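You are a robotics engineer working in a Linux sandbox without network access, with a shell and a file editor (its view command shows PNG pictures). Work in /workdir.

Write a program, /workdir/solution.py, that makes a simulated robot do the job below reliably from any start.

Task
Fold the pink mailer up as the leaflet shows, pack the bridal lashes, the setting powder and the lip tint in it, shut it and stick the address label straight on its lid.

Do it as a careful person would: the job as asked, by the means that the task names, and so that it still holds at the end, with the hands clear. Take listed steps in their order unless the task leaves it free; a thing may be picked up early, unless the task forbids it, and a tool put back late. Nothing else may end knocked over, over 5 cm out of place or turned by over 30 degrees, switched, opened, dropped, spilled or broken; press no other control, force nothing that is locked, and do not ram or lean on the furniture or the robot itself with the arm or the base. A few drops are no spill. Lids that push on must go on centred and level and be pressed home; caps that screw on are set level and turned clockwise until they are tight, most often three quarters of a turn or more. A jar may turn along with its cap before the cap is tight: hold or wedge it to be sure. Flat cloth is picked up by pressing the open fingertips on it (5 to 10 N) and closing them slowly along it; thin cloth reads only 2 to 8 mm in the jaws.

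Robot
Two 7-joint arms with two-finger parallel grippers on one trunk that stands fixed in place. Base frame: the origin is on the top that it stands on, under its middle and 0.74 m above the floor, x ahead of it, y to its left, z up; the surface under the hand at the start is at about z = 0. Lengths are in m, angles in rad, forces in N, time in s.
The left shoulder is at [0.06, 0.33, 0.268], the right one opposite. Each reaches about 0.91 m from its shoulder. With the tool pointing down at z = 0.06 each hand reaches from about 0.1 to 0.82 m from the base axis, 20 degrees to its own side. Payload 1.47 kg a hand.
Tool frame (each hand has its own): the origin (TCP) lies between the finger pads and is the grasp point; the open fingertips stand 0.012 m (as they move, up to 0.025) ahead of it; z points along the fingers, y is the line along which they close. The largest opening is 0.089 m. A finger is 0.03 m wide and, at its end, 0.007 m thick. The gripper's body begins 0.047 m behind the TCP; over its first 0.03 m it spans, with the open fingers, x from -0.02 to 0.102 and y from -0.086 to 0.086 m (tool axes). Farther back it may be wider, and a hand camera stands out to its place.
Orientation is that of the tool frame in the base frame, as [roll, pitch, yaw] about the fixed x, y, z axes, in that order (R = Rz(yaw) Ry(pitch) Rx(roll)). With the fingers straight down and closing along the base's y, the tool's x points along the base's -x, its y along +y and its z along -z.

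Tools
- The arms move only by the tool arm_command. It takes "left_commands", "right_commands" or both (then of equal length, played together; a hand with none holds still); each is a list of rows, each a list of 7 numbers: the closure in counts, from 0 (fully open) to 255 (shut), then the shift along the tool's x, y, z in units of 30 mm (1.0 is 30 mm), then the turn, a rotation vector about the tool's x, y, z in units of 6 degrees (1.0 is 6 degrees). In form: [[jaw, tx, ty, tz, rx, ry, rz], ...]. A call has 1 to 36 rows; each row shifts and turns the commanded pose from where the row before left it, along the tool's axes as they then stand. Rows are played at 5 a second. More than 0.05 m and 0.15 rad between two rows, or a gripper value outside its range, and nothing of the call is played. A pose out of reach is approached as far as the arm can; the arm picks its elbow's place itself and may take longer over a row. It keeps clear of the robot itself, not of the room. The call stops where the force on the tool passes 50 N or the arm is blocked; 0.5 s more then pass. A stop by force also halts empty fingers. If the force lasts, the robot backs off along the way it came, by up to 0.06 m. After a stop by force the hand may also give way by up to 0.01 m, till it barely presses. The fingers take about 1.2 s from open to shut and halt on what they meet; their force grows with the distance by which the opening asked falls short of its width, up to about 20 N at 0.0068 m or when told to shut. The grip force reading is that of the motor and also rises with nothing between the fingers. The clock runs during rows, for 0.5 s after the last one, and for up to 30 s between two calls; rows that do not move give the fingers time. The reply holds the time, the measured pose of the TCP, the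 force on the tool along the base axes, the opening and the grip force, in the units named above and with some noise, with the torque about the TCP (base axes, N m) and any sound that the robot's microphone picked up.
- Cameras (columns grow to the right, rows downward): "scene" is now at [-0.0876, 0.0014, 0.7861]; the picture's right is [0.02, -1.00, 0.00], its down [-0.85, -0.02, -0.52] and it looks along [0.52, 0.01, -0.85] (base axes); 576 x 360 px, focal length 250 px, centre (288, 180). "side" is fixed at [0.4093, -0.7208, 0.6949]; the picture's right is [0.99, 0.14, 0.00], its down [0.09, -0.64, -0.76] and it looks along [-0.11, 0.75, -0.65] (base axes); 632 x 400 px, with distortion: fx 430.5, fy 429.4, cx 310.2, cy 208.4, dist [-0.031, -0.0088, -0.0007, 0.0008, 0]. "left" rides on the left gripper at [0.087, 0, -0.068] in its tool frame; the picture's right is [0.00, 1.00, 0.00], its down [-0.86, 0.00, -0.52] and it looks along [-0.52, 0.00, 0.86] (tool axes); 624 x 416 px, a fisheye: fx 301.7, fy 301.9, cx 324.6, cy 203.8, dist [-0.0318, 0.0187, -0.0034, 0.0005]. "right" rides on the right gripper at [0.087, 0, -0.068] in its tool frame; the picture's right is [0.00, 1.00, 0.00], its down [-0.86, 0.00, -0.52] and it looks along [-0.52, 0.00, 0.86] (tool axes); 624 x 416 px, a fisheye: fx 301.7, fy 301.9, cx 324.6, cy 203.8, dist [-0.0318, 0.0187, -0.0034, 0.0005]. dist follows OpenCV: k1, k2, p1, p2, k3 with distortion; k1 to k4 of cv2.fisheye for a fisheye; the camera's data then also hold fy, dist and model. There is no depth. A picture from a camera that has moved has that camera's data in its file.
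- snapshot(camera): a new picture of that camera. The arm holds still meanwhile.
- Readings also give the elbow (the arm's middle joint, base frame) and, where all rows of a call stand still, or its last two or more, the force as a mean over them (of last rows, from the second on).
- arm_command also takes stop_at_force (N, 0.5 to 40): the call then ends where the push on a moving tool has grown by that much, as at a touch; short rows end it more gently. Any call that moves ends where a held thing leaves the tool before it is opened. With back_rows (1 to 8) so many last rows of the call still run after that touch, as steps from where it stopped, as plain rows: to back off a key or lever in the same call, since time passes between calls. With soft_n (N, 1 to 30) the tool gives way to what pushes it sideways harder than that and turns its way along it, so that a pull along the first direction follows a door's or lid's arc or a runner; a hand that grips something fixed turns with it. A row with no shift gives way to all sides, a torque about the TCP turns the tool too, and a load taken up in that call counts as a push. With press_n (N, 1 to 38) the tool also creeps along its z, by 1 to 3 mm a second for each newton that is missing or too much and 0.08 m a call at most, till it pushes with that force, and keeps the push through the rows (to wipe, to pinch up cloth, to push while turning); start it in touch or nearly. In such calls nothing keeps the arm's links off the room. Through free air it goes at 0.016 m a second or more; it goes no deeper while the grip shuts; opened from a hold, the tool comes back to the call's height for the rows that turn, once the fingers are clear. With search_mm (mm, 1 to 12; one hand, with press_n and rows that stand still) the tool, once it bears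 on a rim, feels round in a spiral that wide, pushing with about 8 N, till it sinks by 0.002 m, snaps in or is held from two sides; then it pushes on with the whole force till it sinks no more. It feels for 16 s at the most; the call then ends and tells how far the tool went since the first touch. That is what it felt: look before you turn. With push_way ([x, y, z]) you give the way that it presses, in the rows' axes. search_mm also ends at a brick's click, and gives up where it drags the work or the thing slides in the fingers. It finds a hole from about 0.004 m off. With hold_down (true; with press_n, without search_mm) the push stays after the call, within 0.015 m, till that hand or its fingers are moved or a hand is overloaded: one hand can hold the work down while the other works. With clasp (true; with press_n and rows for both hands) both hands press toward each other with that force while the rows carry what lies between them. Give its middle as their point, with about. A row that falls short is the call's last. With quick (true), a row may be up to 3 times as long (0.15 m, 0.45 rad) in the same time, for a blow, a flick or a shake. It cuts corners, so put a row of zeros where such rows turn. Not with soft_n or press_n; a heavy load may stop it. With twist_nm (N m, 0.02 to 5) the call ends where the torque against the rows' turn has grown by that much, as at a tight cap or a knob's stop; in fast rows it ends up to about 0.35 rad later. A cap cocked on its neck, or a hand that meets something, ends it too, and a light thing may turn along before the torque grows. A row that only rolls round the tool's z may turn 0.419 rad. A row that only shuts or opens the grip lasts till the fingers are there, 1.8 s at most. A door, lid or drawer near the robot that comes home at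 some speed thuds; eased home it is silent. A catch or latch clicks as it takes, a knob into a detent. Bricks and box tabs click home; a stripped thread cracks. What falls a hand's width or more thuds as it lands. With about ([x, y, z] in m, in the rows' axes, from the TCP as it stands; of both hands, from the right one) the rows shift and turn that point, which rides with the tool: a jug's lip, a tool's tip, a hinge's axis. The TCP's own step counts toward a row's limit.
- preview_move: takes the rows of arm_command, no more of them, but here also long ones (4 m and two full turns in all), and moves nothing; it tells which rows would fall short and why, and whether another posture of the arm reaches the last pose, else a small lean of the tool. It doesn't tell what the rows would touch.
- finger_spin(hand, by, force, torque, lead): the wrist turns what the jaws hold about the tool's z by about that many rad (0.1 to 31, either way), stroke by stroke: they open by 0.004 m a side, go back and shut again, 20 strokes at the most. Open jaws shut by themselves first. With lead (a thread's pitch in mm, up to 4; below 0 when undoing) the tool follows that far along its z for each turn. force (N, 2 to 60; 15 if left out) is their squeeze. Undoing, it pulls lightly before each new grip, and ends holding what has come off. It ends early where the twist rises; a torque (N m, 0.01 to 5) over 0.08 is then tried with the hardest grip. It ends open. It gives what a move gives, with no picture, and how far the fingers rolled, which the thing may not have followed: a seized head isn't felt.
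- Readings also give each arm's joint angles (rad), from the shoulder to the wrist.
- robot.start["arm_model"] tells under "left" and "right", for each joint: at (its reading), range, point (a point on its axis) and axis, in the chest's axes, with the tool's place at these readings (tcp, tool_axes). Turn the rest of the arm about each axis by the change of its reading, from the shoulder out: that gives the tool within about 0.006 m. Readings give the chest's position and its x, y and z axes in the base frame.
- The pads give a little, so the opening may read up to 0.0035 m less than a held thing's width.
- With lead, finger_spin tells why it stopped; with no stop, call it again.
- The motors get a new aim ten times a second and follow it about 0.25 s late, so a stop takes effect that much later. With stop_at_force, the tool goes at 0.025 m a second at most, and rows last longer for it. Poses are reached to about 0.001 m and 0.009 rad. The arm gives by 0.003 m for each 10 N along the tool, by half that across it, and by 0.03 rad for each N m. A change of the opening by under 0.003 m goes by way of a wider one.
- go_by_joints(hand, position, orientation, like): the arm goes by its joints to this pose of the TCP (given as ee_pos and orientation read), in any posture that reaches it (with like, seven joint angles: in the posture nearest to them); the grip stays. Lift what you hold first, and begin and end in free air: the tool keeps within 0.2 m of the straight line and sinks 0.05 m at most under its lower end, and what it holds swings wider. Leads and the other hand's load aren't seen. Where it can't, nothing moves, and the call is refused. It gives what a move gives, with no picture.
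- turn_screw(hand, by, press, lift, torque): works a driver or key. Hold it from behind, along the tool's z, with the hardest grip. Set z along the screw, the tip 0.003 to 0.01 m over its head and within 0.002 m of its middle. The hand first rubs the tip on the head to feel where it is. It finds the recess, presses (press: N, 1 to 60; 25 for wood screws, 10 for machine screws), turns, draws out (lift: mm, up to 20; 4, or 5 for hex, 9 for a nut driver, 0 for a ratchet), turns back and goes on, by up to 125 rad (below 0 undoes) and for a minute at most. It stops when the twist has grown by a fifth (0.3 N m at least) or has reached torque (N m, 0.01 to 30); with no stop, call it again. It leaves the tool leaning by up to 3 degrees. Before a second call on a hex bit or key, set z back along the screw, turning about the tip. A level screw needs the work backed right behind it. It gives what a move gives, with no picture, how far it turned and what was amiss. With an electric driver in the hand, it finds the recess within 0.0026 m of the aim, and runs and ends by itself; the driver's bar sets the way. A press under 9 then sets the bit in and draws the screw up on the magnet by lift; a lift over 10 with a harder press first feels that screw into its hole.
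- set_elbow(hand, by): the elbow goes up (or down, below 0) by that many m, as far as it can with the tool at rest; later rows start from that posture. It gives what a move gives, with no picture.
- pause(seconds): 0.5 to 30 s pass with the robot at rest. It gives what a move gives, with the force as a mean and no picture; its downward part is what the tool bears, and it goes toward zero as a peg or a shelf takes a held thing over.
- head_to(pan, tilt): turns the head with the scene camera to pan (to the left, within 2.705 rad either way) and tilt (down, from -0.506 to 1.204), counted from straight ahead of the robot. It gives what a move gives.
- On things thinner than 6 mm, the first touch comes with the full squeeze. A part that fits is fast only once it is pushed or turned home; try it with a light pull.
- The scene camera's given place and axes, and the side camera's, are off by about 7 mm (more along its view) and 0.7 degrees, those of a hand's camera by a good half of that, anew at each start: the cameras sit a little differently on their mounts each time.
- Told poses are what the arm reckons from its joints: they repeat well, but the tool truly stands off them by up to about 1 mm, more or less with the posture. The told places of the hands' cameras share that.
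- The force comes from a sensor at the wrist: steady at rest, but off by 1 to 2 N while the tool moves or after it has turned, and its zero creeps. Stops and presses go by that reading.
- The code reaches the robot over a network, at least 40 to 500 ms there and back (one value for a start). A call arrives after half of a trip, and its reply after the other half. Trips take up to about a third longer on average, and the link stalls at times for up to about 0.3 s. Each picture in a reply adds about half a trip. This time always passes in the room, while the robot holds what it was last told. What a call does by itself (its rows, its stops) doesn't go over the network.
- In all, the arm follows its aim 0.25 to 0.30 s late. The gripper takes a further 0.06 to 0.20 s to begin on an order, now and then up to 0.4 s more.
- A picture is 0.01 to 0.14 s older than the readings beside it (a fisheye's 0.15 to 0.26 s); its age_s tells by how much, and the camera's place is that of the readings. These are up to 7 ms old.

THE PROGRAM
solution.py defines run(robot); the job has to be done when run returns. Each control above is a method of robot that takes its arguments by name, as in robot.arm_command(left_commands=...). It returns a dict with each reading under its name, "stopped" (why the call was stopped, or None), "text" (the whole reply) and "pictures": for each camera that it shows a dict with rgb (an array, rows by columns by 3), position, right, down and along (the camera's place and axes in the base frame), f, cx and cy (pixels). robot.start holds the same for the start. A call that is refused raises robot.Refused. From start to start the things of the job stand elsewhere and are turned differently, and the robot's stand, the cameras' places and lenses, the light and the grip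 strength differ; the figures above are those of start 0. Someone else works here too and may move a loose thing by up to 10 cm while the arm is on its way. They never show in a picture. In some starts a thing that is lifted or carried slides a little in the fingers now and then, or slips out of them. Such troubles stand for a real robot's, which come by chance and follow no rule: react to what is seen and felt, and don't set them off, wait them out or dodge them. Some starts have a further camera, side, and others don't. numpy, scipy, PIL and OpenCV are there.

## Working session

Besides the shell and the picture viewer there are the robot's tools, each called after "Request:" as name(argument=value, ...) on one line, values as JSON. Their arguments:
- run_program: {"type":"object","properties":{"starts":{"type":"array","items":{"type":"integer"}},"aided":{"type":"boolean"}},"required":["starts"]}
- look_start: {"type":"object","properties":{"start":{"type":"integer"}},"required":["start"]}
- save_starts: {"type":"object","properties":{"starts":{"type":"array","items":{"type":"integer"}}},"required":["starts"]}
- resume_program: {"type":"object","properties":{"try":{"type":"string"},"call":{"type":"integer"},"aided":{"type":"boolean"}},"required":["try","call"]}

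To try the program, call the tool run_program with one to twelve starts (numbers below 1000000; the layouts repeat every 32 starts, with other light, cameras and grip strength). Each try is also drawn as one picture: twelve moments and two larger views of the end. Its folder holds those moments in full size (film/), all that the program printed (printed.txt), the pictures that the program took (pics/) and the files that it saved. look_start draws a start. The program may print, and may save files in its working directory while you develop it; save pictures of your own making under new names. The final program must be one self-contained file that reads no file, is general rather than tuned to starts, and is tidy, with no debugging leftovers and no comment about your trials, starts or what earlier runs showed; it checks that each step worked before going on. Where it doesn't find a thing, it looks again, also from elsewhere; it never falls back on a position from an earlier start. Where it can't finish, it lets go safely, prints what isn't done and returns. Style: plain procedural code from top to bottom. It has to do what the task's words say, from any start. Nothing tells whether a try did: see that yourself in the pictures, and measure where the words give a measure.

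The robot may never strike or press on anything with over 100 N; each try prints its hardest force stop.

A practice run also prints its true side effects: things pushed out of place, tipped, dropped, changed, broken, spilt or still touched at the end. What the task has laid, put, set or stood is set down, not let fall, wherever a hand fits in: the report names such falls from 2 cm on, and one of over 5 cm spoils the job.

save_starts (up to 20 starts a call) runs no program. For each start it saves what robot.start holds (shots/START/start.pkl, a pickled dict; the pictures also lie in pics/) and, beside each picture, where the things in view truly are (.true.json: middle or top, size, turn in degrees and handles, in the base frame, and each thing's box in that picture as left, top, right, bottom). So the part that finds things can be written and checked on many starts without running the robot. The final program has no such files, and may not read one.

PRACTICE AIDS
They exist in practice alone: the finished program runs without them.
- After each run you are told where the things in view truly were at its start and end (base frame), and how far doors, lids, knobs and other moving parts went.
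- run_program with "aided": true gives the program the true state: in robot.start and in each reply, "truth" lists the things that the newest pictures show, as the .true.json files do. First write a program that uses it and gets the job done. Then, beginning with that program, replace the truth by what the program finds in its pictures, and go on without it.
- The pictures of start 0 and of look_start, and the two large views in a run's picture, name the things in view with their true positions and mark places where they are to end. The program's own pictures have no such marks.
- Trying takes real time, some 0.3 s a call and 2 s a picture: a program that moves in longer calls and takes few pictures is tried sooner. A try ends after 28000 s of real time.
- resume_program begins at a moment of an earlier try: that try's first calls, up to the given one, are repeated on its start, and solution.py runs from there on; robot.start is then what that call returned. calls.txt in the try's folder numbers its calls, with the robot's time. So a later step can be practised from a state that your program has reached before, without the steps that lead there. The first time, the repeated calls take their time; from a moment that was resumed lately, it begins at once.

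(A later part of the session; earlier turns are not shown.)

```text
truly, parts that move: pink mailer front wall turns from 90 (shut) to 0 (open) degrees: 0 at the start, 0 to 137.7 on the way, 89.1 at the end; pink mailer right front ear turns from 90 (shut) to 0 (open) degrees: -0 at the start, -5.5 to 161.2 on the way, 89.5 at the end; pink mailer left front ear turns from 90 (shut) to 0 (open) degrees: -0 at the start, -5.5 to 163.6 on the way, 90 at the end; pink mailer left inner wall turns from 90 (shut) to 0 (open) degrees: -0 at the start, -0 to 107.8 on the way, 88.4 at the end; pink mailer right outer wall turns from 90 (shut) to 0 (open) degrees: -0 at the start, -0 to 90.5 on the way, 89.6 at the end; pink mailer left wall top turns from 90 (shut) to 0 (open) degrees: -0 at the start, -0 to 94.1 on the way, 91 at the end; pink mailer right wall top turns from 90 (shut) to 0 (open) degrees: -0 at the start, -0 to 91.1 on the way, 91.1 at the end; pink mailer right inner wall turns from 90 (shut) to 0 (open) degrees: -0 at the start, -0 to 103 on the way, 88.3 at the end
Trying to lock the other side: the side wall did not click home.
The mailer is folded, packed, shut and labelled.

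start 163: the program ran to its end; ended at 934 s after 451 calls; force stops 0; side effects: none; picture: runs/114_start163/film.png
truly, at the start (base frame, m): pink mailer middle [0.274, 0.045, 0.002], turned 69.0 degrees; bridal lashes middle [0.374, -0.289, 0.013], turned 90.0 degrees; pink mailer inside top [0.27, 0.047, 0.003], turned 69.0 degrees; setting powder middle [0.218, -0.288, 0.013], turned 90.0 degrees; lip tint middle [0.296, -0.288, 0.014], turned 90.0 degrees; address label middle [0.303, 0.414, 0.076], turned 90.0 degrees; order tray middle [0.294, -0.288, 0.006], turned 90.0 degrees; pink mailer right front ear middle [0.393, 0.12, 0.002], turned to -0.0 degrees (shut 90.0, open 0.0); pink mailer front wall middle [0.354, 0.015, 0.002], turned to 0.0 degrees (shut 90.0, open 0.0); pink mailer right outer wall middle [0.32, 0.165, 0.002], turned to -0.0 degrees (shut 90.0, open 0.0); pink mailer left front ear middle [0.312, -0.09, 0.002], turned to -0.0 degrees (shut 90.0, open 0.0); pink mailer right wall top middle [0.333, 0.2, 0.002], turned to -0.0 degrees (shut 90.0, open 0.0); pink mailer right inner wall middle [0.347, 0.235, 0.002], turned to -0.0 degrees (shut 90.0, open 0.0); pink mailer left inner wall middle [0.201, -0.144, 0.002], turned to -0.0 degrees (shut 90.0, open 0.0); pink mailer right back ear middle [0.235, 0.181, 0.002], turned to 0.0 degrees (shut 90.0, open 0.0); pink mailer left wall top middle [0.214, -0.109, 0.002], turned to -0.0 degrees (shut 90.0, open 0.0)
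truly, at the end (base frame, m): pink mailer middle [0.366, 0.048, 0.002], turned 109.0 degrees; bridal lashes middle [0.363, 0.046, 0.029], turned 108.0 degrees; pink mailer inside top [0.362, 0.047, 0.003], turned 109.0 degrees; setting powder middle [0.356, 0.045, 0.012], turned 108.0 degrees; lip tint middle [0.363, 0.046, 0.047], turned 109.0 degrees; address label middle [0.411, 0.282, 0.224], turned 178.0 degrees; pink mailer right wall top middle [0.337, 0.134, 0.071], turned to 90.5 degrees (shut 90.0, open 0.0); pink mailer left wall top middle [0.395, -0.037, 0.07], turned to 91.9 degrees (shut 90.0, open 0.0); pink mailer right front ear middle [0.365, 0.143, 0.035], turned to 89.9 degrees (shut 90.0, open 0.0); pink mailer left back ear middle [0.368, -0.046, 0.034], turned to 89.9 degrees (shut 90.0, open 0.0); pink mailer right outer wall middle [0.336, 0.137, 0.036], turned to 89.6 degrees (shut 90.0, open 0.0); pink mailer left outer wall middle [0.396, -0.041, 0.036], turned to 89.6 degrees (shut 90.0, open 0.0); pink mailer right inner wall middle [0.339, 0.13, 0.037], turned to 88.9 degrees (shut 90.0, open 0.0); pink mailer right lid wing middle [0.34, 0.12, 0.044], turned to 102.4 degrees (shut 90.0, open 0.0); pink mailer left lid wing middle [0.389, -0.026, 0.043], turned to 100.0 degrees (shut 90.0, open 0.0); order tray middle [0.294, -0.288, 0.006], turned 90.0 degrees
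truly, parts that move: pink mailer right front ear turns from 90 (shut) to 0 (open) degrees: -0 at the start, -6 to 165.6 on the way, 89.9 at the end; pink mailer front wall turns from 90 (shut) to 0 (open) degrees: 0 at the start, 0 to 137.9 on the way, 89.1 at the end; pink mailer right outer wall turns from 90 (shut) to 0 (open) degrees: -0 at the start, -0 to 90.5 on the way, 89.6 at the end; pink mailer left front ear turns from 90 (shut) to 0 (open) degrees: -0 at the start, -6 to 159.2 on the way, 89.6 at the end; pink mailer right wall top turns from 90 (shut) to 0 (open) degrees: -0 at the start, -0 to 90.5 on the way, 90.5 at the end; pink mailer right inner wall turns from 90 (shut) to 0 (open) degrees: -0 at the start, -0 to 109.7 on the way, 88.9 at the end; pink mailer left inner wall turns from 90 (shut) to 0 (open) degrees: -0 at the start, -0 to 104.9 on the way, 87.5 at the end; pink mailer right back ear turns from 90 (shut) to 0 (open) degrees: 0 at the start, -72.2 to 163.4 on the way, 89.9 at the end
Trying to press the label down: it does not lie straight on the lid.
Trying to press the label down: the label is not seen over the lid.
Trying to press the label down: it does not lie straight on the lid.
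Trying to press the label down: the label is not seen over the lid.
Not done: press the label down.

start 164: the program ran to its end; ended at 738 s after 398 calls; force stops 0; side effects: none; picture: runs/114_start164/film.png
truly, at the start (base frame, m): pink mailer middle [0.241, -0.079, 0.002], turned 63.0 degrees; bridal lashes middle [0.282, -0.326, 0.013], turned -170.0 degrees; pink mailer inside top [0.238, -0.077, 0.003], turned 63.0 degrees; setting powder middle [0.308, -0.479, 0.013], turned -170.0 degrees; lip tint middle [0.295, -0.402, 0.014], turned -170.0 degrees; address label middle [0.331, 0.326, 0.076], turned 70.0 degrees; pink mailer right front ear middle [0.368, -0.017, 0.002], turned to -0.0 degrees (shut 90.0, open 0.0); pink mailer front wall middle [0.318, -0.118, 0.002], turned to 0.0 degrees (shut 90.0, open 0.0); pink mailer right outer wall middle [0.299, 0.035, 0.002], turned to -0.0 degrees (shut 90.0, open 0.0); pink mailer right wall top middle [0.316, 0.069, 0.002], turned to -0.0 degrees (shut 90.0, open 0.0); pink mailer right inner wall middle [0.333, 0.102, 0.002], turned to -0.0 degrees (shut 90.0, open 0.0); folded pyjama top middle [0.025, -0.572, 0.031], turned 90.0 degrees; pink mailer right back ear middle [0.217, 0.06, 0.002], turned to 0.0 degrees (shut 90.0, open 0.0); pink mailer left front ear middle [0.266, -0.218, 0.002], turned to -0.0 degrees (shut 90.0, open 0.0); pink mailer back wall middle [0.164, -0.04, 0.002], turned to -0.0 degrees (shut 90.0, open 0.0); folded pyjama top middle [0.028, -0.566, 0.01], turned 89.0 degrees
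truly, at the end (base frame, m): pink mailer middle [0.328, -0.069, 0.002], turned 109.0 degrees; bridal lashes middle [0.325, -0.072, 0.029], turned -71.0 degrees; pink mailer inside top [0.324, -0.07, 0.003], turned 109.0 degrees; setting powder middle [0.321, -0.073, 0.012], turned -71.0 degrees; lip tint middle [0.326, -0.075, 0.047], turned -71.0 degrees; address label middle [0.322, -0.064, 0.07], turned 110.0 degrees; pink mailer right wall top middle [0.299, 0.016, 0.07], turned to 91.5 degrees (shut 90.0, open 0.0); pink mailer left wall top middle [0.357, -0.155, 0.07], turned to 92.5 degrees (shut 90.0, open 0.0); order tray middle [0.296, -0.404, 0.006], turned -170.0 degrees; pink mailer right front ear middle [0.327, 0.026, 0.035], turned to 89.5 degrees (shut 90.0, open 0.0); pink mailer left back ear middle [0.331, -0.163, 0.034], turned to 90.0 degrees (shut 90.0, open 0.0); pink mailer right outer wall middle [0.298, 0.019, 0.036], turned to 89.6 degrees (shut 90.0, open 0.0); pink mailer left outer wall middle [0.358, -0.158, 0.036], turned to 89.6 degrees (shut 90.0, open 0.0); pink mailer right inner wall middle [0.3, 0.013, 0.037], turned to 87.9 degrees (shut 90.0, open 0.0); pink mailer right lid wing middle [0.301, 0.004, 0.043], turned to 100.0 degrees (shut 90.0, open 0.0); pink mailer left lid wing middle [0.351, -0.143, 0.043], turned to 99.6 degrees (shut 90.0, open 0.0)
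truly, parts that move: pink mailer right front ear turns from 90 (shut) to 0 (open) degrees: -0 at the start, -6.2 to 165.6 on the way, 89.5 at the end; pink mailer front wall turns from 90 (shut) to 0 (open) degrees: 0 at the start, 0 to 138 on the way, 89.2 at the end; pink mailer right outer wall turns from 90 (shut) to 0 (open) degrees: -0 at the start, -0 to 90.5 on the way, 89.6 at the end; pink mailer right wall top turns from 90 (shut) to 0 (open) degrees: -0 at the start, -0 to 92.1 on the way, 91.5 at the end; pink mailer right inner wall turns from 90 (shut) to 0 (open) degrees: -0 at the start, -0 to 106.3 on the way, 87.9 at the end; pink mailer right back ear turns from 90 (shut) to 0 (open) degrees: 0 at the start, -70 to 165 on the way, 89.5 at the end; pink mailer left front ear turns from 90 (shut) to 0 (open) degrees: -0 at the start, -6.2 to 154.4 on the way, 89.5 at the end; pink mailer back wall turns from 90 (shut) to 0 (open) degrees: -0 at the start, -0 to 160 on the way, 91.1 at the end
The mailer is folded, packed, shut and labelled.

start 165: the program ran to its end; ended at 796 s after 397 calls; force stops 0; side effects: none; picture: runs/114_start165/film.png
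truly, at the start (base frame, m): pink mailer middle [0.275, -0.071, 0.002], turned 62.0 degrees; bridal lashes middle [0.371, -0.386, 0.013], turned 91.0 degrees; pink mailer inside top [0.272, -0.069, 0.003], turned 62.0 degrees; setting powder middle [0.215, -0.388, 0.013], turned 91.0 degrees; lip tint middle [0.293, -0.387, 0.014], turned 91.0 degrees; address label middle [0.407, 0.29, 0.076], turned 94.0 degrees; pink mailer right front ear middle [0.402, -0.01, 0.002], turned to -0.0 degrees (shut 90.0, open 0.0); pink mailer front wall middle [0.351, -0.111, 0.002], turned to 0.0 degrees (shut 90.0, open 0.0); pink mailer right outer wall middle [0.334, 0.043, 0.002], turned to -0.0 degrees (shut 90.0, open 0.0); pink mailer right wall top middle [0.352, 0.076, 0.002], turned to -0.0 degrees (shut 90.0, open 0.0); pink mailer right inner wall middle [0.369, 0.109, 0.002], turned to -0.0 degrees (shut 90.0, open 0.0); folded pyjama top middle [0.075, -0.622, 0.031], turned 90.0 degrees; folded pyjama top middle [0.078, -0.616, 0.01], turned 89.0 degrees; pink mailer left front ear middle [0.298, -0.21, 0.002], turned to -0.0 degrees (shut 90.0, open 0.0); pink mailer right back ear middle [0.252, 0.068, 0.002], turned to 0.0 degrees (shut 90.0, open 0.0); pink mailer back wall middle [0.199, -0.031, 0.002], turned to -0.0 degrees (shut 90.0, open 0.0)
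truly, at the end (base frame, m): pink mailer middle [0.366, -0.041, 0.002], turned 115.0 degrees; bridal lashes middle [0.366, -0.046, 0.029], turned -65.0 degrees; pink mailer inside top [0.363, -0.043, 0.003], turned 115.0 degrees; lip tint middle [0.365, -0.045, 0.047], turned -66.0 degrees; address label middle [0.359, -0.035, 0.07], turned 116.0 degrees; label feeder middle [0.346, 0.286, 0.038], turned 94.0 degrees; pink mailer right wall top middle [0.329, 0.041, 0.07], turned to 92.3 degrees (shut 90.0, open 0.0); pink mailer left wall top middle [0.404, -0.123, 0.07], turned to 91.9 degrees (shut 90.0, open 0.0); pink mailer right front ear middle [0.355, 0.053, 0.035], turned to 89.5 degrees (shut 90.0, open 0.0); pink mailer left back ear middle [0.378, -0.135, 0.034], turned to 89.7 degrees (shut 90.0, open 0.0); pink mailer right outer wall middle [0.327, 0.044, 0.036], turned to 89.6 degrees (shut 90.0, open 0.0); pink mailer left outer wall middle [0.405, -0.126, 0.036], turned to 89.6 degrees (shut 90.0, open 0.0); pink mailer left lid wing middle [0.396, -0.112, 0.044], turned to 102.4 degrees (shut 90.0, open 0.0); order tray middle [0.291, -0.387, 0.006], turned 91.0 degrees; pink mailer right lid wing middle [0.332, 0.029, 0.043], turned to 99.8 degrees (shut 90.0, open 0.0); pink mailer right inner wall middle [0.33, 0.038, 0.037], turned to 87.1 degrees (shut 90.0, open 0.0)
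truly, parts that move: pink mailer right front ear turns from 90 (shut) to 0 (open) degrees: -0 at the start, -4.6 to 159 on the way, 89.5 at the end; pink mailer front wall turns from 90 (shut) to 0 (open) degrees: 0 at the start, 0 to 137.1 on the way, 89.1 at the end; pink mailer right outer wall turns from 90 (shut) to 0 (open) degrees: -0 at the start, -0 to 90.4 on the way, 89.6 at the end; pink mailer right wall top turns from 90 (shut) to 0 (open) degrees: -0 at the start, -0 to 94.1 on the way, 92.3 at the end; pink mailer right inner wall turns from 90 (shut) to 0 (open) degrees: -0 at the start, -0 to 101.3 on the way, 87.1 at the end; pink mailer left front ear turns from 90 (shut) to 0 (open) degrees: -0 at the start, -4.6 to 161 on the way, 89.5 at the end; pink mailer right back ear turns from 90 (shut) to 0 (open) degrees: 0 at the start, -72.7 to 166.4 on the way, 89.5 at the end; pink mailer back wall turns from 90 (shut) to 0 (open) degrees: -0 at the start, -0 to 160.8 on the way, 91.1 at the end
The mailer is folded, packed, shut and labelled.

start 166: the program ran to its end; ended at 1034 s after 505 calls; force stops 0; side effects: none; picture: runs/114_start166/film.png
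truly, at the start (base frame, m): pink mailer middle [0.113, 0.135, 0.002], turned -86.0 degrees; bridal lashes middle [0.196, 0.425, 0.013], turned -85.0 degrees; pink mailer inside top [0.117, 0.135, 0.003], turned -86.0 degrees; setting powder middle [0.352, 0.44, 0.013], turned -85.0 degrees; lip tint middle [0.274, 0.432, 0.014], turned -85.0 degrees; address label middle [0.073, -0.189, 0.076], turned -85.0 degrees; leaflet middle [0.557, 0.137, 0.133], turned -89.0 degrees; pink mailer tuck flap middle [0.364, 0.151, 0.002], turned to -0.0 degrees (shut 90.0, open 0.0); pink mailer right lid wing middle [0.29, 0.039, 0.002], turned to 0.0 degrees (shut 90.0, open 0.0); pink mailer lid middle [0.283, 0.146, 0.002], turned to -0.0 degrees (shut 90.0, open 0.0); pink mailer right back ear middle [0.205, 0.028, 0.002], turned to 0.0 degrees (shut 90.0, open 0.0); pink mailer left lid wing middle [0.275, 0.253, 0.002], turned to 0.0 degrees (shut 90.0, open 0.0); pink mailer back wall middle [0.199, 0.14, 0.002], turned to -0.0 degrees (shut 90.0, open 0.0); folded pyjama top middle [0.324, 0.722, 0.031], turned -90.0 degrees; shorts middle [0.608, -0.231, 0.028], its own corners (two of the hem, then the upper outer ends) [[0.533, -0.238, 0.001], [0.623, -0.138, 0.002], [0.573, -0.181, 0.023], [0.708, -0.192, 0.001]], the middle of its top edge [0.669, -0.177, 0.017], 20% lying open; pink mailer left back ear middle [0.19, 0.253, 0.002], turned to 0.0 degrees (shut 90.0, open 0.0)
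truly, at the end (base frame, m): pink mailer middle [0.29, 0.019, 0.002], turned 37.0 degrees; bridal lashes middle [0.276, 0.014, 0.029], turned -142.0 degrees; pink mailer inside top [0.288, 0.022, 0.003], turned 37.0 degrees; setting powder middle [0.283, 0.027, 0.012], turned -143.0 degrees; lip tint middle [0.284, 0.021, 0.047], turned -143.0 degrees; address label middle [0.284, 0.021, 0.07], turned 37.0 degrees; label feeder middle [0.133, -0.183, 0.038], turned -85.0 degrees; pink mailer right wall top middle [0.362, 0.073, 0.071], turned to 89.0 degrees (shut 90.0, open 0.0); pink mailer left wall top middle [0.218, -0.035, 0.071], turned to 90.2 degrees (shut 90.0, open 0.0); pink mailer left front ear middle [0.236, -0.059, 0.035], turned to 89.6 degrees (shut 90.0, open 0.0); pink mailer right back ear middle [0.345, 0.096, 0.034], turned to 89.5 degrees (shut 90.0, open 0.0); pink mailer right lid wing middle [0.351, 0.067, 0.043], turned to 100.2 degrees (shut 90.0, open 0.0); pink mailer right outer wall middle [0.365, 0.075, 0.036], turned to 89.6 degrees (shut 90.0, open 0.0); pink mailer left lid wing middle [0.228, -0.025, 0.044], turned to 102.3 degrees (shut 90.0, open 0.0); pink mailer left outer wall middle [0.215, -0.037, 0.036], turned to 89.6 degrees (shut 90.0, open 0.0); pink mailer right inner wall middle [0.359, 0.071, 0.037], turned to 90.4 degrees (shut 90.0, open 0.0)
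truly, parts that move: pink mailer tuck flap turns from 90 (shut) to 0 (open) degrees: -0 at the start, -26.1 to 114.6 on the way, 88.1 at the end; pink mailer right lid wing turns from 90 (shut) to 0 (open) degrees: 0 at the start, 0 to 172 on the way, 100.2 at the end; pink mailer lid turns from 90 (shut) to 0 (open) degrees: -0 at the start, -68.8 to 91.5 on the way, 91.5 at the end; pink mailer right back ear turns from 90 (shut) to 0 (open) degrees: 0 at the start, -51.8 to 165 on the way, 89.5 at the end; pink mailer left lid wing turns from 90 (shut) to 0 (open) degrees: 0 at the start, 0 to 172 on the way, 102.3 at the end; pink mailer back wall turns from 90 (shut) to 0 (open) degrees: -0 at the start, -0.1 to 154.2 on the way, 91.1 at the end; pink mailer left back ear turns from 90 (shut) to 0 (open) degrees: 0 at the start, -27.7 to 167.2 on the way, 90 at the end; pink mailer left inner wall turns from 90 (shut) to 0 (open) degrees: -0 at the start, -0 to 111 on the way, 89.3 at the end
The mailer is folded, packed, shut and labelled.

start 167: the program ran to its end; ended at 1034 s after 492 calls; force stops 0; side effects: none; picture: runs/114_start167/film.png
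truly, at the start (base frame, m): pink mailer middle [0.085, 0.156, 0.002], turned -98.0 degrees; bridal lashes middle [0.034, 0.536, 0.013], turned -88.0 degrees; pink mailer inside top [0.089, 0.155, 0.003], turned -98.0 degrees; setting powder middle [0.19, 0.54, 0.013], turned -88.0 degrees; lip tint middle [0.112, 0.538, 0.014], turned -88.0 degrees; address label middle [0.095, -0.164, 0.076], turned -63.0 degrees; pink mailer tuck flap middle [0.333, 0.12, 0.002], turned to -0.0 degrees (shut 90.0, open 0.0); pink mailer right lid wing middle [0.237, 0.026, 0.002], turned to 0.0 degrees (shut 90.0, open 0.0); pink mailer lid middle [0.253, 0.132, 0.002], turned to -0.0 degrees (shut 90.0, open 0.0); leaflet middle [0.587, 0.242, 0.133], turned -93.0 degrees; pink mailer left lid wing middle [0.268, 0.238, 0.002], turned to 0.0 degrees (shut 90.0, open 0.0); order tray middle [0.114, 0.538, 0.006], turned -88.0 degrees; pink mailer right back ear middle [0.152, 0.032, 0.002], turned to 0.0 degrees (shut 90.0, open 0.0); pink mailer back wall middle [0.17, 0.144, 0.002], turned to -0.0 degrees (shut 90.0, open 0.0); folded pyjama top middle [0.324, 0.772, 0.031], turned -90.0 degrees; label feeder middle [0.149, -0.136, 0.038], turned -63.0 degrees
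truly, at the end (base frame, m): pink mailer middle [0.316, 0.047, 0.002], turned 35.0 degrees; bridal lashes middle [0.308, 0.05, 0.029], turned -146.0 degrees; pink mailer inside top [0.314, 0.051, 0.003], turned 35.0 degrees; setting powder middle [0.308, 0.058, 0.012], turned 124.0 degrees; lip tint middle [0.309, 0.049, 0.047], turned -145.0 degrees; address label middle [0.312, 0.047, 0.07], turned 35.0 degrees; pink mailer right wall top middle [0.39, 0.099, 0.071], turned to 89.4 degrees (shut 90.0, open 0.0); pink mailer left wall top middle [0.242, -0.004, 0.07], turned to 91.5 degrees (shut 90.0, open 0.0); label feeder middle [0.148, -0.136, 0.038], turned -64.0 degrees; pink mailer left front ear middle [0.259, -0.028, 0.035], turned to 89.6 degrees (shut 90.0, open 0.0); pink mailer right back ear middle [0.374, 0.122, 0.034], turned to 89.5 degrees (shut 90.0, open 0.0); pink mailer right lid wing middle [0.378, 0.093, 0.043], turned to 99.9 degrees (shut 90.0, open 0.0); pink mailer front wall middle [0.346, 0.005, 0.036], turned to 89.1 degrees (shut 90.0, open 0.0); pink mailer left lid wing middle [0.251, 0.005, 0.043], turned to 99.5 degrees (shut 90.0, open 0.0); pink mailer back wall middle [0.287, 0.089, 0.036], turned to 91.1 degrees (shut 90.0, open 0.0); pink mailer right outer wall middle [0.393, 0.101, 0.036], turned to 89.6 degrees (shut 90.0, open 0.0)
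truly, parts that move: pink mailer tuck flap turns from 90 (shut) to 0 (open) degrees: -0 at the start, -25.8 to 114.6 on the way, 88.1 at the end; pink mailer right lid wing turns from 90 (shut) to 0 (open) degrees: 0 at the start, 0 to 172 on the way, 99.9 at the end; pink mailer lid turns from 90 (shut) to 0 (open) degrees: -0 at the start, -68.7 to 91.5 on the way, 91.5 at the end; pink mailer left lid wing turns from 90 (shut) to 0 (open) degrees: 0 at the start, 0 to 172 on the way, 99.5 at the end; pink mailer right back ear turns from 90 (shut) to 0 (open) degrees: 0 at the start, -72.3 to 169.8 on the way, 89.5 at the end; pink mailer back wall turns from 90 (shut) to 0 (open) degrees: -0 at the start, -0.1 to 160.6 on the way, 91.1 at the end; pink mailer left back ear turns from 90 (shut) to 0 (open) degrees: 0 at the start, -72.3 to 170 on the way, 90 at the end; pink mailer left inner wall turns from 90 (shut) to 0 (open) degrees: -0 at the start, -0 to 108.9 on the way, 87.9 at the end
The mailer is folded, packed, shut and labelled.

start 168: the program ran to its end; ended at 1075 s after 526 calls; force stops 0; side effects: none; picture: runs/114_start168/film.png
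truly, at the start (base frame, m): pink mailer middle [0.119, 0.165, 0.002], turned -79.0 degrees; bridal lashes middle [0.03, 0.494, 0.013], turned -92.0 degrees; pink mailer inside top [0.123, 0.166, 0.003], turned -79.0 degrees; setting powder middle [0.186, 0.489, 0.013], turned -92.0 degrees; lip tint middle [0.108, 0.491, 0.014], turned -92.0 degrees; address label middle [0.013, -0.161, 0.076], turned -91.0 degrees; leaflet middle [0.578, 0.193, 0.133], turned -90.0 degrees; pink mailer right lid wing middle [0.306, 0.091, 0.002], turned to 0.0 degrees (shut 90.0, open 0.0); pink mailer tuck flap middle [0.366, 0.212, 0.002], turned to -0.0 degrees (shut 90.0, open 0.0); folded pyjama top middle [0.324, 0.722, 0.031], turned -90.0 degrees; pink mailer lid middle [0.287, 0.197, 0.002], turned to -0.0 degrees (shut 90.0, open 0.0); pink mailer right back ear middle [0.223, 0.07, 0.002], turned to 0.0 degrees (shut 90.0, open 0.0); folded pyjama top middle [0.321, 0.716, 0.01], turned -91.0 degrees; order tray middle [0.11, 0.491, 0.006], turned -92.0 degrees; shorts middle [0.608, -0.231, 0.028], its own corners (two of the hem, then the upper outer ends) [[0.533, -0.238, 0.001], [0.623, -0.138, 0.002], [0.573, -0.181, 0.023], [0.708, -0.192, 0.001]], the middle of its top edge [0.669, -0.177, 0.017], 20% lying open
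truly, at the end (base frame, m): pink mailer middle [0.272, 0.004, 0.002], turned 39.0 degrees; bridal lashes middle [0.262, 0.003, 0.029], turned -141.0 degrees; pink mailer inside top [0.27, 0.007, 0.003], turned 39.0 degrees; setting powder middle [0.261, 0.012, 0.012], turned 130.0 degrees; lip tint middle [0.265, 0.005, 0.047], turned -140.0 degrees; address label middle [0.268, 0.005, 0.07], turned 37.0 degrees; pink mailer right wall top middle [0.342, 0.061, 0.071], turned to 89.5 degrees (shut 90.0, open 0.0); pink mailer left wall top middle [0.202, -0.053, 0.071], turned to 90.3 degrees (shut 90.0, open 0.0); pink mailer right back ear middle [0.324, 0.082, 0.034], turned to 89.5 degrees (shut 90.0, open 0.0); pink mailer right lid wing middle [0.331, 0.054, 0.043], turned to 99.5 degrees (shut 90.0, open 0.0); pink mailer right outer wall middle [0.345, 0.063, 0.036], turned to 89.6 degrees (shut 90.0, open 0.0); pink mailer left lid wing middle [0.211, -0.044, 0.043], turned to 99.6 degrees (shut 90.0, open 0.0); pink mailer left outer wall middle [0.2, -0.055, 0.036], turned to 89.6 degrees (shut 90.0, open 0.0); pink mailer right inner wall middle [0.339, 0.058, 0.037], turned to 89.9 degrees (shut 90.0, open 0.0); pink mailer left inner wall middle [0.205, -0.051, 0.037], turned to 89.1 degrees (shut 90.0, open 0.0); pink mailer front wall middle [0.305, -0.037, 0.036], turned to 89.1 degrees (shut 90.0, open 0.0)
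truly, parts that move: pink mailer right lid wing turns from 90 (shut) to 0 (open) degrees: 0 at the start, -0.1 to 172 on the way, 99.5 at the end; pink mailer tuck flap turns from 90 (shut) to 0 (open) degrees: -0 at the start, -26.8 to 114.5 on the way, 88.1 at the end; pink mailer lid turns from 90 (shut) to 0 (open) degrees: -0 at the start, -68.1 to 91.5 on the way, 91.5 at the end; pink mailer right back ear turns from 90 (shut) to 0 (open) degrees: 0 at the start, -71.3 to 171.4 on the way, 89.5 at the end; pink mailer left lid wing turns from 90 (shut) to 0 (open) degrees: 0 at the start, 0 to 172 on the way, 99.6 at the end; pink mailer left back ear turns from 90 (shut) to 0 (open) degrees: 0 at the start, -71.3 to 168.1 on the way, 89.7 at the end; pink mailer back wall turns from 90 (shut) to 0 (open) degrees: -0 at the start, -0.1 to 160.3 on the way, 91.1 at the end; pink mailer left wall top turns from 90 (shut) to 0 (open) degrees: -0 at the start, -0 to 90.6 on the way, 90.3 at the end
Trying to pack the setting powder: it is not seen in the mailer.
The mailer is folded, packed, shut and labelled.

start 169: the program ran to its end; ended at 1044 s after 496 calls; force stops 0; side effects: none; picture: runs/114_start169/film.png
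truly, at the start (base frame, m): pink mailer middle [0.108, -0.166, 0.002], turned -79.0 degrees; bridal lashes middle [0.029, 0.188, 0.013], turned -90.0 degrees; pink mailer inside top [0.112, -0.165, 0.003], turned -79.0 degrees; setting powder middle [0.185, 0.188, 0.013], turned -90.0 degrees; lip tint middle [0.107, 0.188, 0.014], turned -90.0 degrees; address label middle [0.022, -0.465, 0.076], turned -110.0 degrees; leaflet middle [0.572, -0.113, 0.133], turned -100.0 degrees; pink mailer tuck flap middle [0.355, -0.118, 0.002], turned to -0.0 degrees (shut 90.0, open 0.0); shorts middle [0.608, -0.531, 0.028], its own corners (two of the hem, then the upper outer ends) [[0.533, -0.538, 0.001], [0.624, -0.438, 0.002], [0.573, -0.481, 0.023], [0.708, -0.492, 0.001]], the middle of its top edge [0.669, -0.477, 0.017], 20% lying open; pink mailer left lid wing middle [0.255, -0.028, 0.002], turned to 0.0 degrees (shut 90.0, open 0.0); pink mailer lid middle [0.276, -0.134, 0.002], turned to -0.0 degrees (shut 90.0, open 0.0); pink mailer right lid wing middle [0.296, -0.239, 0.002], turned to 0.0 degrees (shut 90.0, open 0.0); pyjama top middle [0.629, 0.206, 0.035], its own corners (two of the hem, then the upper outer ends) [[0.653, 0.147, 0.001], [0.606, 0.197, 0.001], [0.639, 0.312, 0.001], [0.668, 0.231, 0.001]], the middle of its top edge [0.65, 0.222, 0.077], 17% lying open; pink mailer back wall middle [0.193, -0.15, 0.002], turned to -0.0 degrees (shut 90.0, open 0.0); pink mailer left back ear middle [0.17, -0.039, 0.002], turned to 0.0 degrees (shut 90.0, open 0.0); folded shorts middle [0.34, -0.748, 0.024], turned 0.0 degrees
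truly, at the end (base frame, m): pink mailer middle [0.276, -0.035, 0.002], turned 31.0 degrees; bridal lashes middle [0.27, -0.031, 0.029], turned 31.0 degrees; pink mailer inside top [0.273, -0.031, 0.003], turned 31.0 degrees; setting powder middle [0.273, -0.022, 0.012], turned -59.0 degrees; lip tint middle [0.269, -0.031, 0.047], turned 30.0 degrees; address label middle [0.263, -0.035, 0.07], turned 29.0 degrees; pink mailer left wall top middle [0.198, -0.081, 0.071], turned to 90.9 degrees (shut 90.0, open 0.0); pink mailer right wall top middle [0.353, 0.012, 0.07], turned to 91.2 degrees (shut 90.0, open 0.0); pink mailer left front ear middle [0.214, -0.106, 0.035], turned to 89.6 degrees (shut 90.0, open 0.0); pink mailer right back ear middle [0.338, 0.036, 0.034], turned to 89.5 degrees (shut 90.0, open 0.0); pink mailer front wall middle [0.303, -0.079, 0.036], turned to 89.2 degrees (shut 90.0, open 0.0); pink mailer back wall middle [0.249, 0.009, 0.036], turned to 91.1 degrees (shut 90.0, open 0.0); pink mailer right lid wing middle [0.341, 0.008, 0.043], turned to 99.7 degrees (shut 90.0, open 0.0); pink mailer tuck flap middle [0.301, -0.076, 0.035], turned to 88.1 degrees (shut 90.0, open 0.0); order tray middle [0.109, 0.188, 0.006], turned -90.0 degrees; pink mailer left lid wing middle [0.208, -0.073, 0.043], turned to 99.9 degrees (shut 90.0, open 0.0)
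truly, parts that move: pink mailer tuck flap turns from 90 (shut) to 0 (open) degrees: -0 at the start, -26.3 to 114.1 on the way, 88.1 at the end; pink mailer left lid wing turns from 90 (shut) to 0 (open) degrees: 0 at the start, -0.2 to 172 on the way, 99.9 at the end; pink mailer lid turns from 90 (shut) to 0 (open) degrees: -0 at the start, -68.4 to 91.5 on the way, 91.5 at the end; pink mailer right lid wing turns from 90 (shut) to 0 (open) degrees: 0 at the start, 0 to 172 on the way, 99.7 at the end; pink mailer back wall turns from 90 (shut) to 0 (open) degrees: -0 at the start, -0.1 to 156.5 on the way, 91.1 at the end; pink mailer left back ear turns from 90 (shut) to 0 (open) degrees: 0 at the start, -59.1 to 166.4 on the way, 89.9 at the end; pink mailer right back ear turns from 90 (shut) to 0 (open) degrees: 0 at the start, -59.1 to 165 on the way, 89.5 at the end; pink mailer right inner wall turns from 90 (shut) to 0 (open) degrees: -0 at the start, -0 to 111.2 on the way, 88.2 at the end
The mailer is folded, packed, shut and labelled.

start 170: the program ran to its end; ended at 739 s after 406 calls; force stops 0; side effects: none; picture: runs/114_start170/film.png
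truly, at the start (base frame, m): pink mailer middle [0.292, 0.07, 0.002], turned 112.0 degrees; bridal lashes middle [0.368, -0.282, 0.013], turned -178.0 degrees; pink mailer inside top [0.288, 0.068, 0.003], turned 112.0 degrees; setting powder middle [0.374, -0.438, 0.013], turned -178.0 degrees; lip tint middle [0.371, -0.36, 0.014], turned -178.0 degrees; address label middle [0.337, 0.412, 0.076], turned 104.0 degrees; pink mailer front wall middle [0.371, 0.102, 0.002], turned to 0.0 degrees (shut 90.0, open 0.0); pink mailer left front ear middle [0.412, -0.003, 0.002], turned to -0.0 degrees (shut 90.0, open 0.0); order tray middle [0.371, -0.362, 0.006], turned -178.0 degrees; pink mailer left inner wall middle [0.368, -0.118, 0.002], turned to -0.0 degrees (shut 90.0, open 0.0); pink mailer left outer wall middle [0.34, -0.049, 0.002], turned to -0.0 degrees (shut 90.0, open 0.0); pink mailer left wall top middle [0.354, -0.084, 0.002], turned to -0.0 degrees (shut 90.0, open 0.0); pink mailer right front ear middle [0.328, 0.206, 0.002], turned to -0.0 degrees (shut 90.0, open 0.0); pink mailer back wall middle [0.212, 0.037, 0.002], turned to -0.0 degrees (shut 90.0, open 0.0); pink mailer left back ear middle [0.256, -0.066, 0.002], turned to 0.0 degrees (shut 90.0, open 0.0); pink mailer right outer wall middle [0.244, 0.188, 0.002], turned to -0.0 degrees (shut 90.0, open 0.0)
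truly, at the end (base frame, m): pink mailer middle [0.352, 0.029, 0.002], turned 105.0 degrees; bridal lashes middle [0.351, 0.025, 0.029], turned -74.0 degrees; pink mailer inside top [0.348, 0.028, 0.003], turned 105.0 degrees; setting powder middle [0.344, 0.025, 0.012], turned -75.0 degrees; lip tint middle [0.35, 0.026, 0.047], turned -74.0 degrees; address label middle [0.345, 0.034, 0.07], turned 106.0 degrees; pink mailer right wall top middle [0.328, 0.116, 0.07], turned to 92.6 degrees (shut 90.0, open 0.0); pink mailer left wall top middle [0.376, -0.058, 0.07], turned to 91.8 degrees (shut 90.0, open 0.0); label feeder middle [0.278, 0.398, 0.038], turned 104.0 degrees; pink mailer right front ear middle [0.356, 0.123, 0.035], turned to 89.5 degrees (shut 90.0, open 0.0); pink mailer left back ear middle [0.349, -0.066, 0.034], turned to 90.0 degrees (shut 90.0, open 0.0); pink mailer right outer wall middle [0.327, 0.119, 0.036], turned to 89.6 degrees (shut 90.0, open 0.0); pink mailer left outer wall middle [0.377, -0.062, 0.036], turned to 89.6 degrees (shut 90.0, open 0.0); pink mailer right inner wall middle [0.329, 0.112, 0.037], turned to 86.8 degrees (shut 90.0, open 0.0); pink mailer right lid wing middle [0.329, 0.103, 0.043], turned to 100.0 degrees (shut 90.0, open 0.0); pink mailer left lid wing middle [0.371, -0.047, 0.043], turned to 99.8 degrees (shut 90.0, open 0.0)
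truly, parts that move: pink mailer front wall turns from 90 (shut) to 0 (open) degrees: 0 at the start, 0 to 137 on the way, 89.1 at the end; pink mailer left front ear turns from 90 (shut) to 0 (open) degrees: -0 at the start, -4.4 to 157.5 on the way, 89.8 at the end; pink mailer left inner wall turns from 90 (shut) to 0 (open) degrees: -0 at the start, -0 to 99.5 on the way, 87.6 at the end; pink mailer left outer wall turns from 90 (shut) to 0 (open) degrees: -0 at the start, -0 to 90.4 on the way, 89.6 at the end; pink mailer left wall top turns from 90 (shut) to 0 (open) degrees: -0 at the start, -0 to 94.1 on the way, 91.8 at the end; pink mailer right front ear turns from 90 (shut) to 0 (open) degrees: -0 at the start, -4.4 to 159.9 on the way, 89.5 at the end; pink mailer back wall turns from 90 (shut) to 0 (open) degrees: -0 at the start, -0 to 160.7 on the way, 91.1 at the end; pink mailer left back ear turns from 90 (shut) to 0 (open) degrees: 0 at the start, -72.5 to 163.8 on the way, 90 at the end
The mailer is folded, packed, shut and labelled.

start 171: the program ran to its end; ended at 1011 s after 494 calls; force stops 0; side effects: none; picture: runs/114_start171/film.png
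truly, at the start (base frame, m): pink mailer middle [0.076, -0.174, 0.002], turned -89.0 degrees; bridal lashes middle [0.025, 0.19, 0.013], turned -90.0 degrees; pink mailer inside top [0.08, -0.174, 0.003], turned -89.0 degrees; setting powder middle [0.181, 0.19, 0.013], turned -90.0 degrees; lip tint middle [0.103, 0.19, 0.014], turned -90.0 degrees; address label middle [-0.003, -0.468, 0.076], turned -106.0 degrees; leaflet middle [0.533, -0.137, 0.133], turned -85.0 degrees; pink mailer tuck flap middle [0.327, -0.169, 0.002], turned to -0.0 degrees (shut 90.0, open 0.0); shorts middle [0.608, -0.531, 0.028], its own corners (two of the hem, then the upper outer ends) [[0.533, -0.539, 0.001], [0.623, -0.438, 0.002], [0.573, -0.481, 0.023], [0.707, -0.492, 0.001]], the middle of its top edge [0.669, -0.477, 0.017], 20% lying open; pink mailer left lid wing middle [0.243, -0.063, 0.002], turned to 0.0 degrees (shut 90.0, open 0.0); pyjama top middle [0.629, 0.206, 0.035], its own corners (two of the hem, then the upper outer ends) [[0.653, 0.146, 0.001], [0.606, 0.197, 0.001], [0.64, 0.312, 0.001], [0.668, 0.231, 0.001]], the middle of its top edge [0.65, 0.222, 0.077], 17% lying open; pink mailer lid middle [0.246, -0.17, 0.002], turned to -0.0 degrees (shut 90.0, open 0.0); pink mailer right lid wing middle [0.248, -0.278, 0.002], turned to 0.0 degrees (shut 90.0, open 0.0); folded shorts middle [0.34, -0.748, 0.024], turned 0.0 degrees; folded shorts middle [0.34, -0.755, 0.008], turned 0.0 degrees; label feeder middle [0.056, -0.485, 0.038], turned -106.0 degrees
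truly, at the end (base frame, m): pink mailer middle [0.259, -0.027, 0.002], turned 34.0 degrees; bridal lashes middle [0.253, -0.025, 0.029], turned 32.0 degrees; pink mailer inside top [0.256, -0.024, 0.003], turned 34.0 degrees; address label middle [0.25, -0.028, 0.071], turned 33.0 degrees; pink mailer right wall top middle [0.334, 0.023, 0.07], turned to 91.4 degrees (shut 90.0, open 0.0); pink mailer right back ear middle [0.318, 0.046, 0.034], turned to 89.5 degrees (shut 90.0, open 0.0); pink mailer left wall top middle [0.184, -0.077, 0.07], turned to 92.2 degrees (shut 90.0, open 0.0); pink mailer left front ear middle [0.2, -0.101, 0.035], turned to 89.5 degrees (shut 90.0, open 0.0); pink mailer right lid wing middle [0.323, 0.018, 0.044], turned to 99.5 degrees (shut 90.0, open 0.0); pink mailer right outer wall middle [0.337, 0.025, 0.036], turned to 89.6 degrees (shut 90.0, open 0.0); pink mailer right inner wall middle [0.331, 0.021, 0.037], turned to 88.0 degrees (shut 90.0, open 0.0); pink mailer back wall middle [0.231, 0.015, 0.036], turned to 91.1 degrees (shut 90.0, open 0.0); pink mailer front wall middle [0.288, -0.07, 0.036], turned to 89.2 degrees (shut 90.0, open 0.0); order tray middle [0.105, 0.19, 0.006], turned -90.0 degrees; pink mailer tuck flap middle [0.286, -0.068, 0.036], turned to 88.9 degrees (shut 90.0, open 0.0); folded pyjama top middle [0.325, 0.422, 0.031], turned -90.0 degrees
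truly, parts that move: pink mailer tuck flap turns from 90 (shut) to 0 (open) degrees: -0 at the start, -26.6 to 113.8 on the way, 88.9 at the end; pink mailer left lid wing turns from 90 (shut) to 0 (open) degrees: 0 at the start, 0 to 172 on the way, 99.7 at the end; pink mailer lid turns from 90 (shut) to 0 (open) degrees: -0 at the start, -67.9 to 91.5 on the way, 90.7 at the end; pink mailer right lid wing turns from 90 (shut) to 0 (open) degrees: 0 at the start, 0 to 172 on the way, 99.5 at the end; pink mailer right back ear turns from 90 (shut) to 0 (open) degrees: 0 at the start, -66.5 to 169 on the way, 89.5 at the end; pink mailer right inner wall turns from 90 (shut) to 0 (open) degrees: -0 at the start, -0 to 99.2 on the way, 88 at the end; pink mailer right wall top turns from 90 (shut) to 0 (open) degrees: -0 at the start, -0 to 94.9 on the way, 91.4 at the end; pink mailer back wall turns from 90 (shut) to 0 (open) degrees: -0 at the start, -0.1 to 158.9 on the way, 91.1 at the end
The mailer is folded, packed, shut and labelled.
```

```bash
cd /workdir && cp solution.py old/solution_114_final.py
tail -75 runs/114_start163/calls.txt | awk '{printf "%s:%s:%s ", $1,$2,substr($4,1,4)}'; echo; awk '$2>690' runs/114_start163/calls.txt | head -70 | awk '{printf "%s:%s:%s ", $1,$2,substr($4,1,4)}'; python3 tmp/p.py 3 0.8 114_start163:745-850:left,right,side
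```

```text
377:814.2:arm_ 378:818.7:arm_ 379:820.1:paus 380:820.4:snap 381:825.8:arm_ 382:828.4:arm_ 383:829.7:paus 384:830.1:snap 385:832.2:arm_ 386:834.0:arm_ 387:836.1:arm_ 388:838.1:arm_ 389:839.6:arm_ 390:840.6:arm_ 391:844.6:arm_ 392:846.0:arm_ 393:847.3:arm_ 394:849.0:arm_ 395:850.1:arm_ 396:851.3:arm_ 397:853.0:arm_ 398:854.1:arm_ 399:855.5:arm_ 400:857.2:arm_ 401:858.3:arm_ 402:860.3:arm_ 403:861.6:paus 404:862.0:snap 405:863.7:arm_ 406:866.1:arm_ 407:869.0:arm_ 408:870.2:arm_ 409:872.0:arm_ 410:873.0:arm_ 411:874.3:arm_ 412:876.0:arm_ 413:877.1:arm_ 414:878.3:arm_ 415:880.0:arm_ 416:881.2:arm_ 417:883.1:arm_ 418:884.5:paus 419:884.8:snap 420:886.6:arm_ 421:889.1:arm_ 422:891.8:arm_ 423:893.0:arm_ 424:894.7:arm_ 425:895.8:arm_ 426:897.1:arm_ 427:898.7:arm_ 428:899.8:arm_ 429:901.1:arm_ 430:902.8:arm_ 431:903.8:arm_ 432:905.7:arm_ 433:907.0:paus 434:907.4:snap 435:909.0:arm_ 436:911.5:arm_ 437:914.3:arm_ 438:915.6:arm_ 439:917.3:arm_ 440:918.3:arm_ 441:919.6:arm_ 442:921.3:arm_ 443:922.4:arm_ 444:923.7:arm_ 445:925.4:arm_ 446:926.5:arm_ 447:928.4:arm_ 448:929.7:paus 449:930.1:snap 450:931.8:arm_ 451:934.3:arm_ 
324:694.5:arm_ 325:695.8:paus 326:696.2:snap 327:696.7:snap 328:697.2:snap 329:699.9:arm_ 330:701.4:arm_ 331:702.9:arm_ 332:704.4:arm_ 333:705.9:arm_ 334:707.4:arm_ 335:708.8:arm_ 336:710.8:arm_ 337:712.3:arm_ 338:713.8:arm_ 339:715.6:arm_ 340:719.1:arm_ 341:721.4:arm_ 342:730.2:paus 343:732.2:arm_ 344:736.0:arm_ 345:737.6:arm_ 346:740.3:arm_ 347:744.2:paus 348:745.2:arm_ 349:748.5:arm_ 350:751.8:arm_ 351:753.1:arm_ 352:755.5:arm_ 353:756.9:paus 354:757.2:snap 355:757.7:snap 356:758.2:snap 357:769.3:arm_ 358:771.0:arm_ 359:773.3:arm_ 360:775.8:arm_ 361:777.8:arm_ 362:781.6:paus 363:782.9:arm_ 364:785.2:arm_ 365:791.5:arm_ 366:793.8:arm_ 367:795.1:paus 368:795.5:snap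 369:796.0:snap 370:796.5:snap 371:800.5:arm_ 372:801.9:paus 373:802.2:snap 374:807.2:arm_ 375:809.5:arm_ 376:812.8:arm_ 377:814.2:arm_ 378:818.7:arm_ 379:820.1:paus 380:820.4:snap 381:825.8:arm_ 382:828.4:arm_ 383:829.7:paus 384:830.1:snap 385:832.2:arm_ 386:834.0:arm_ 387:836.1:arm_ 388:838.1:arm_ 389:839.6:arm_ 390:840.6:arm_ 391:844.6:arm_ 392:846.0:arm_ 393:847.3:arm_ 7 (999, 1497, 3)
```

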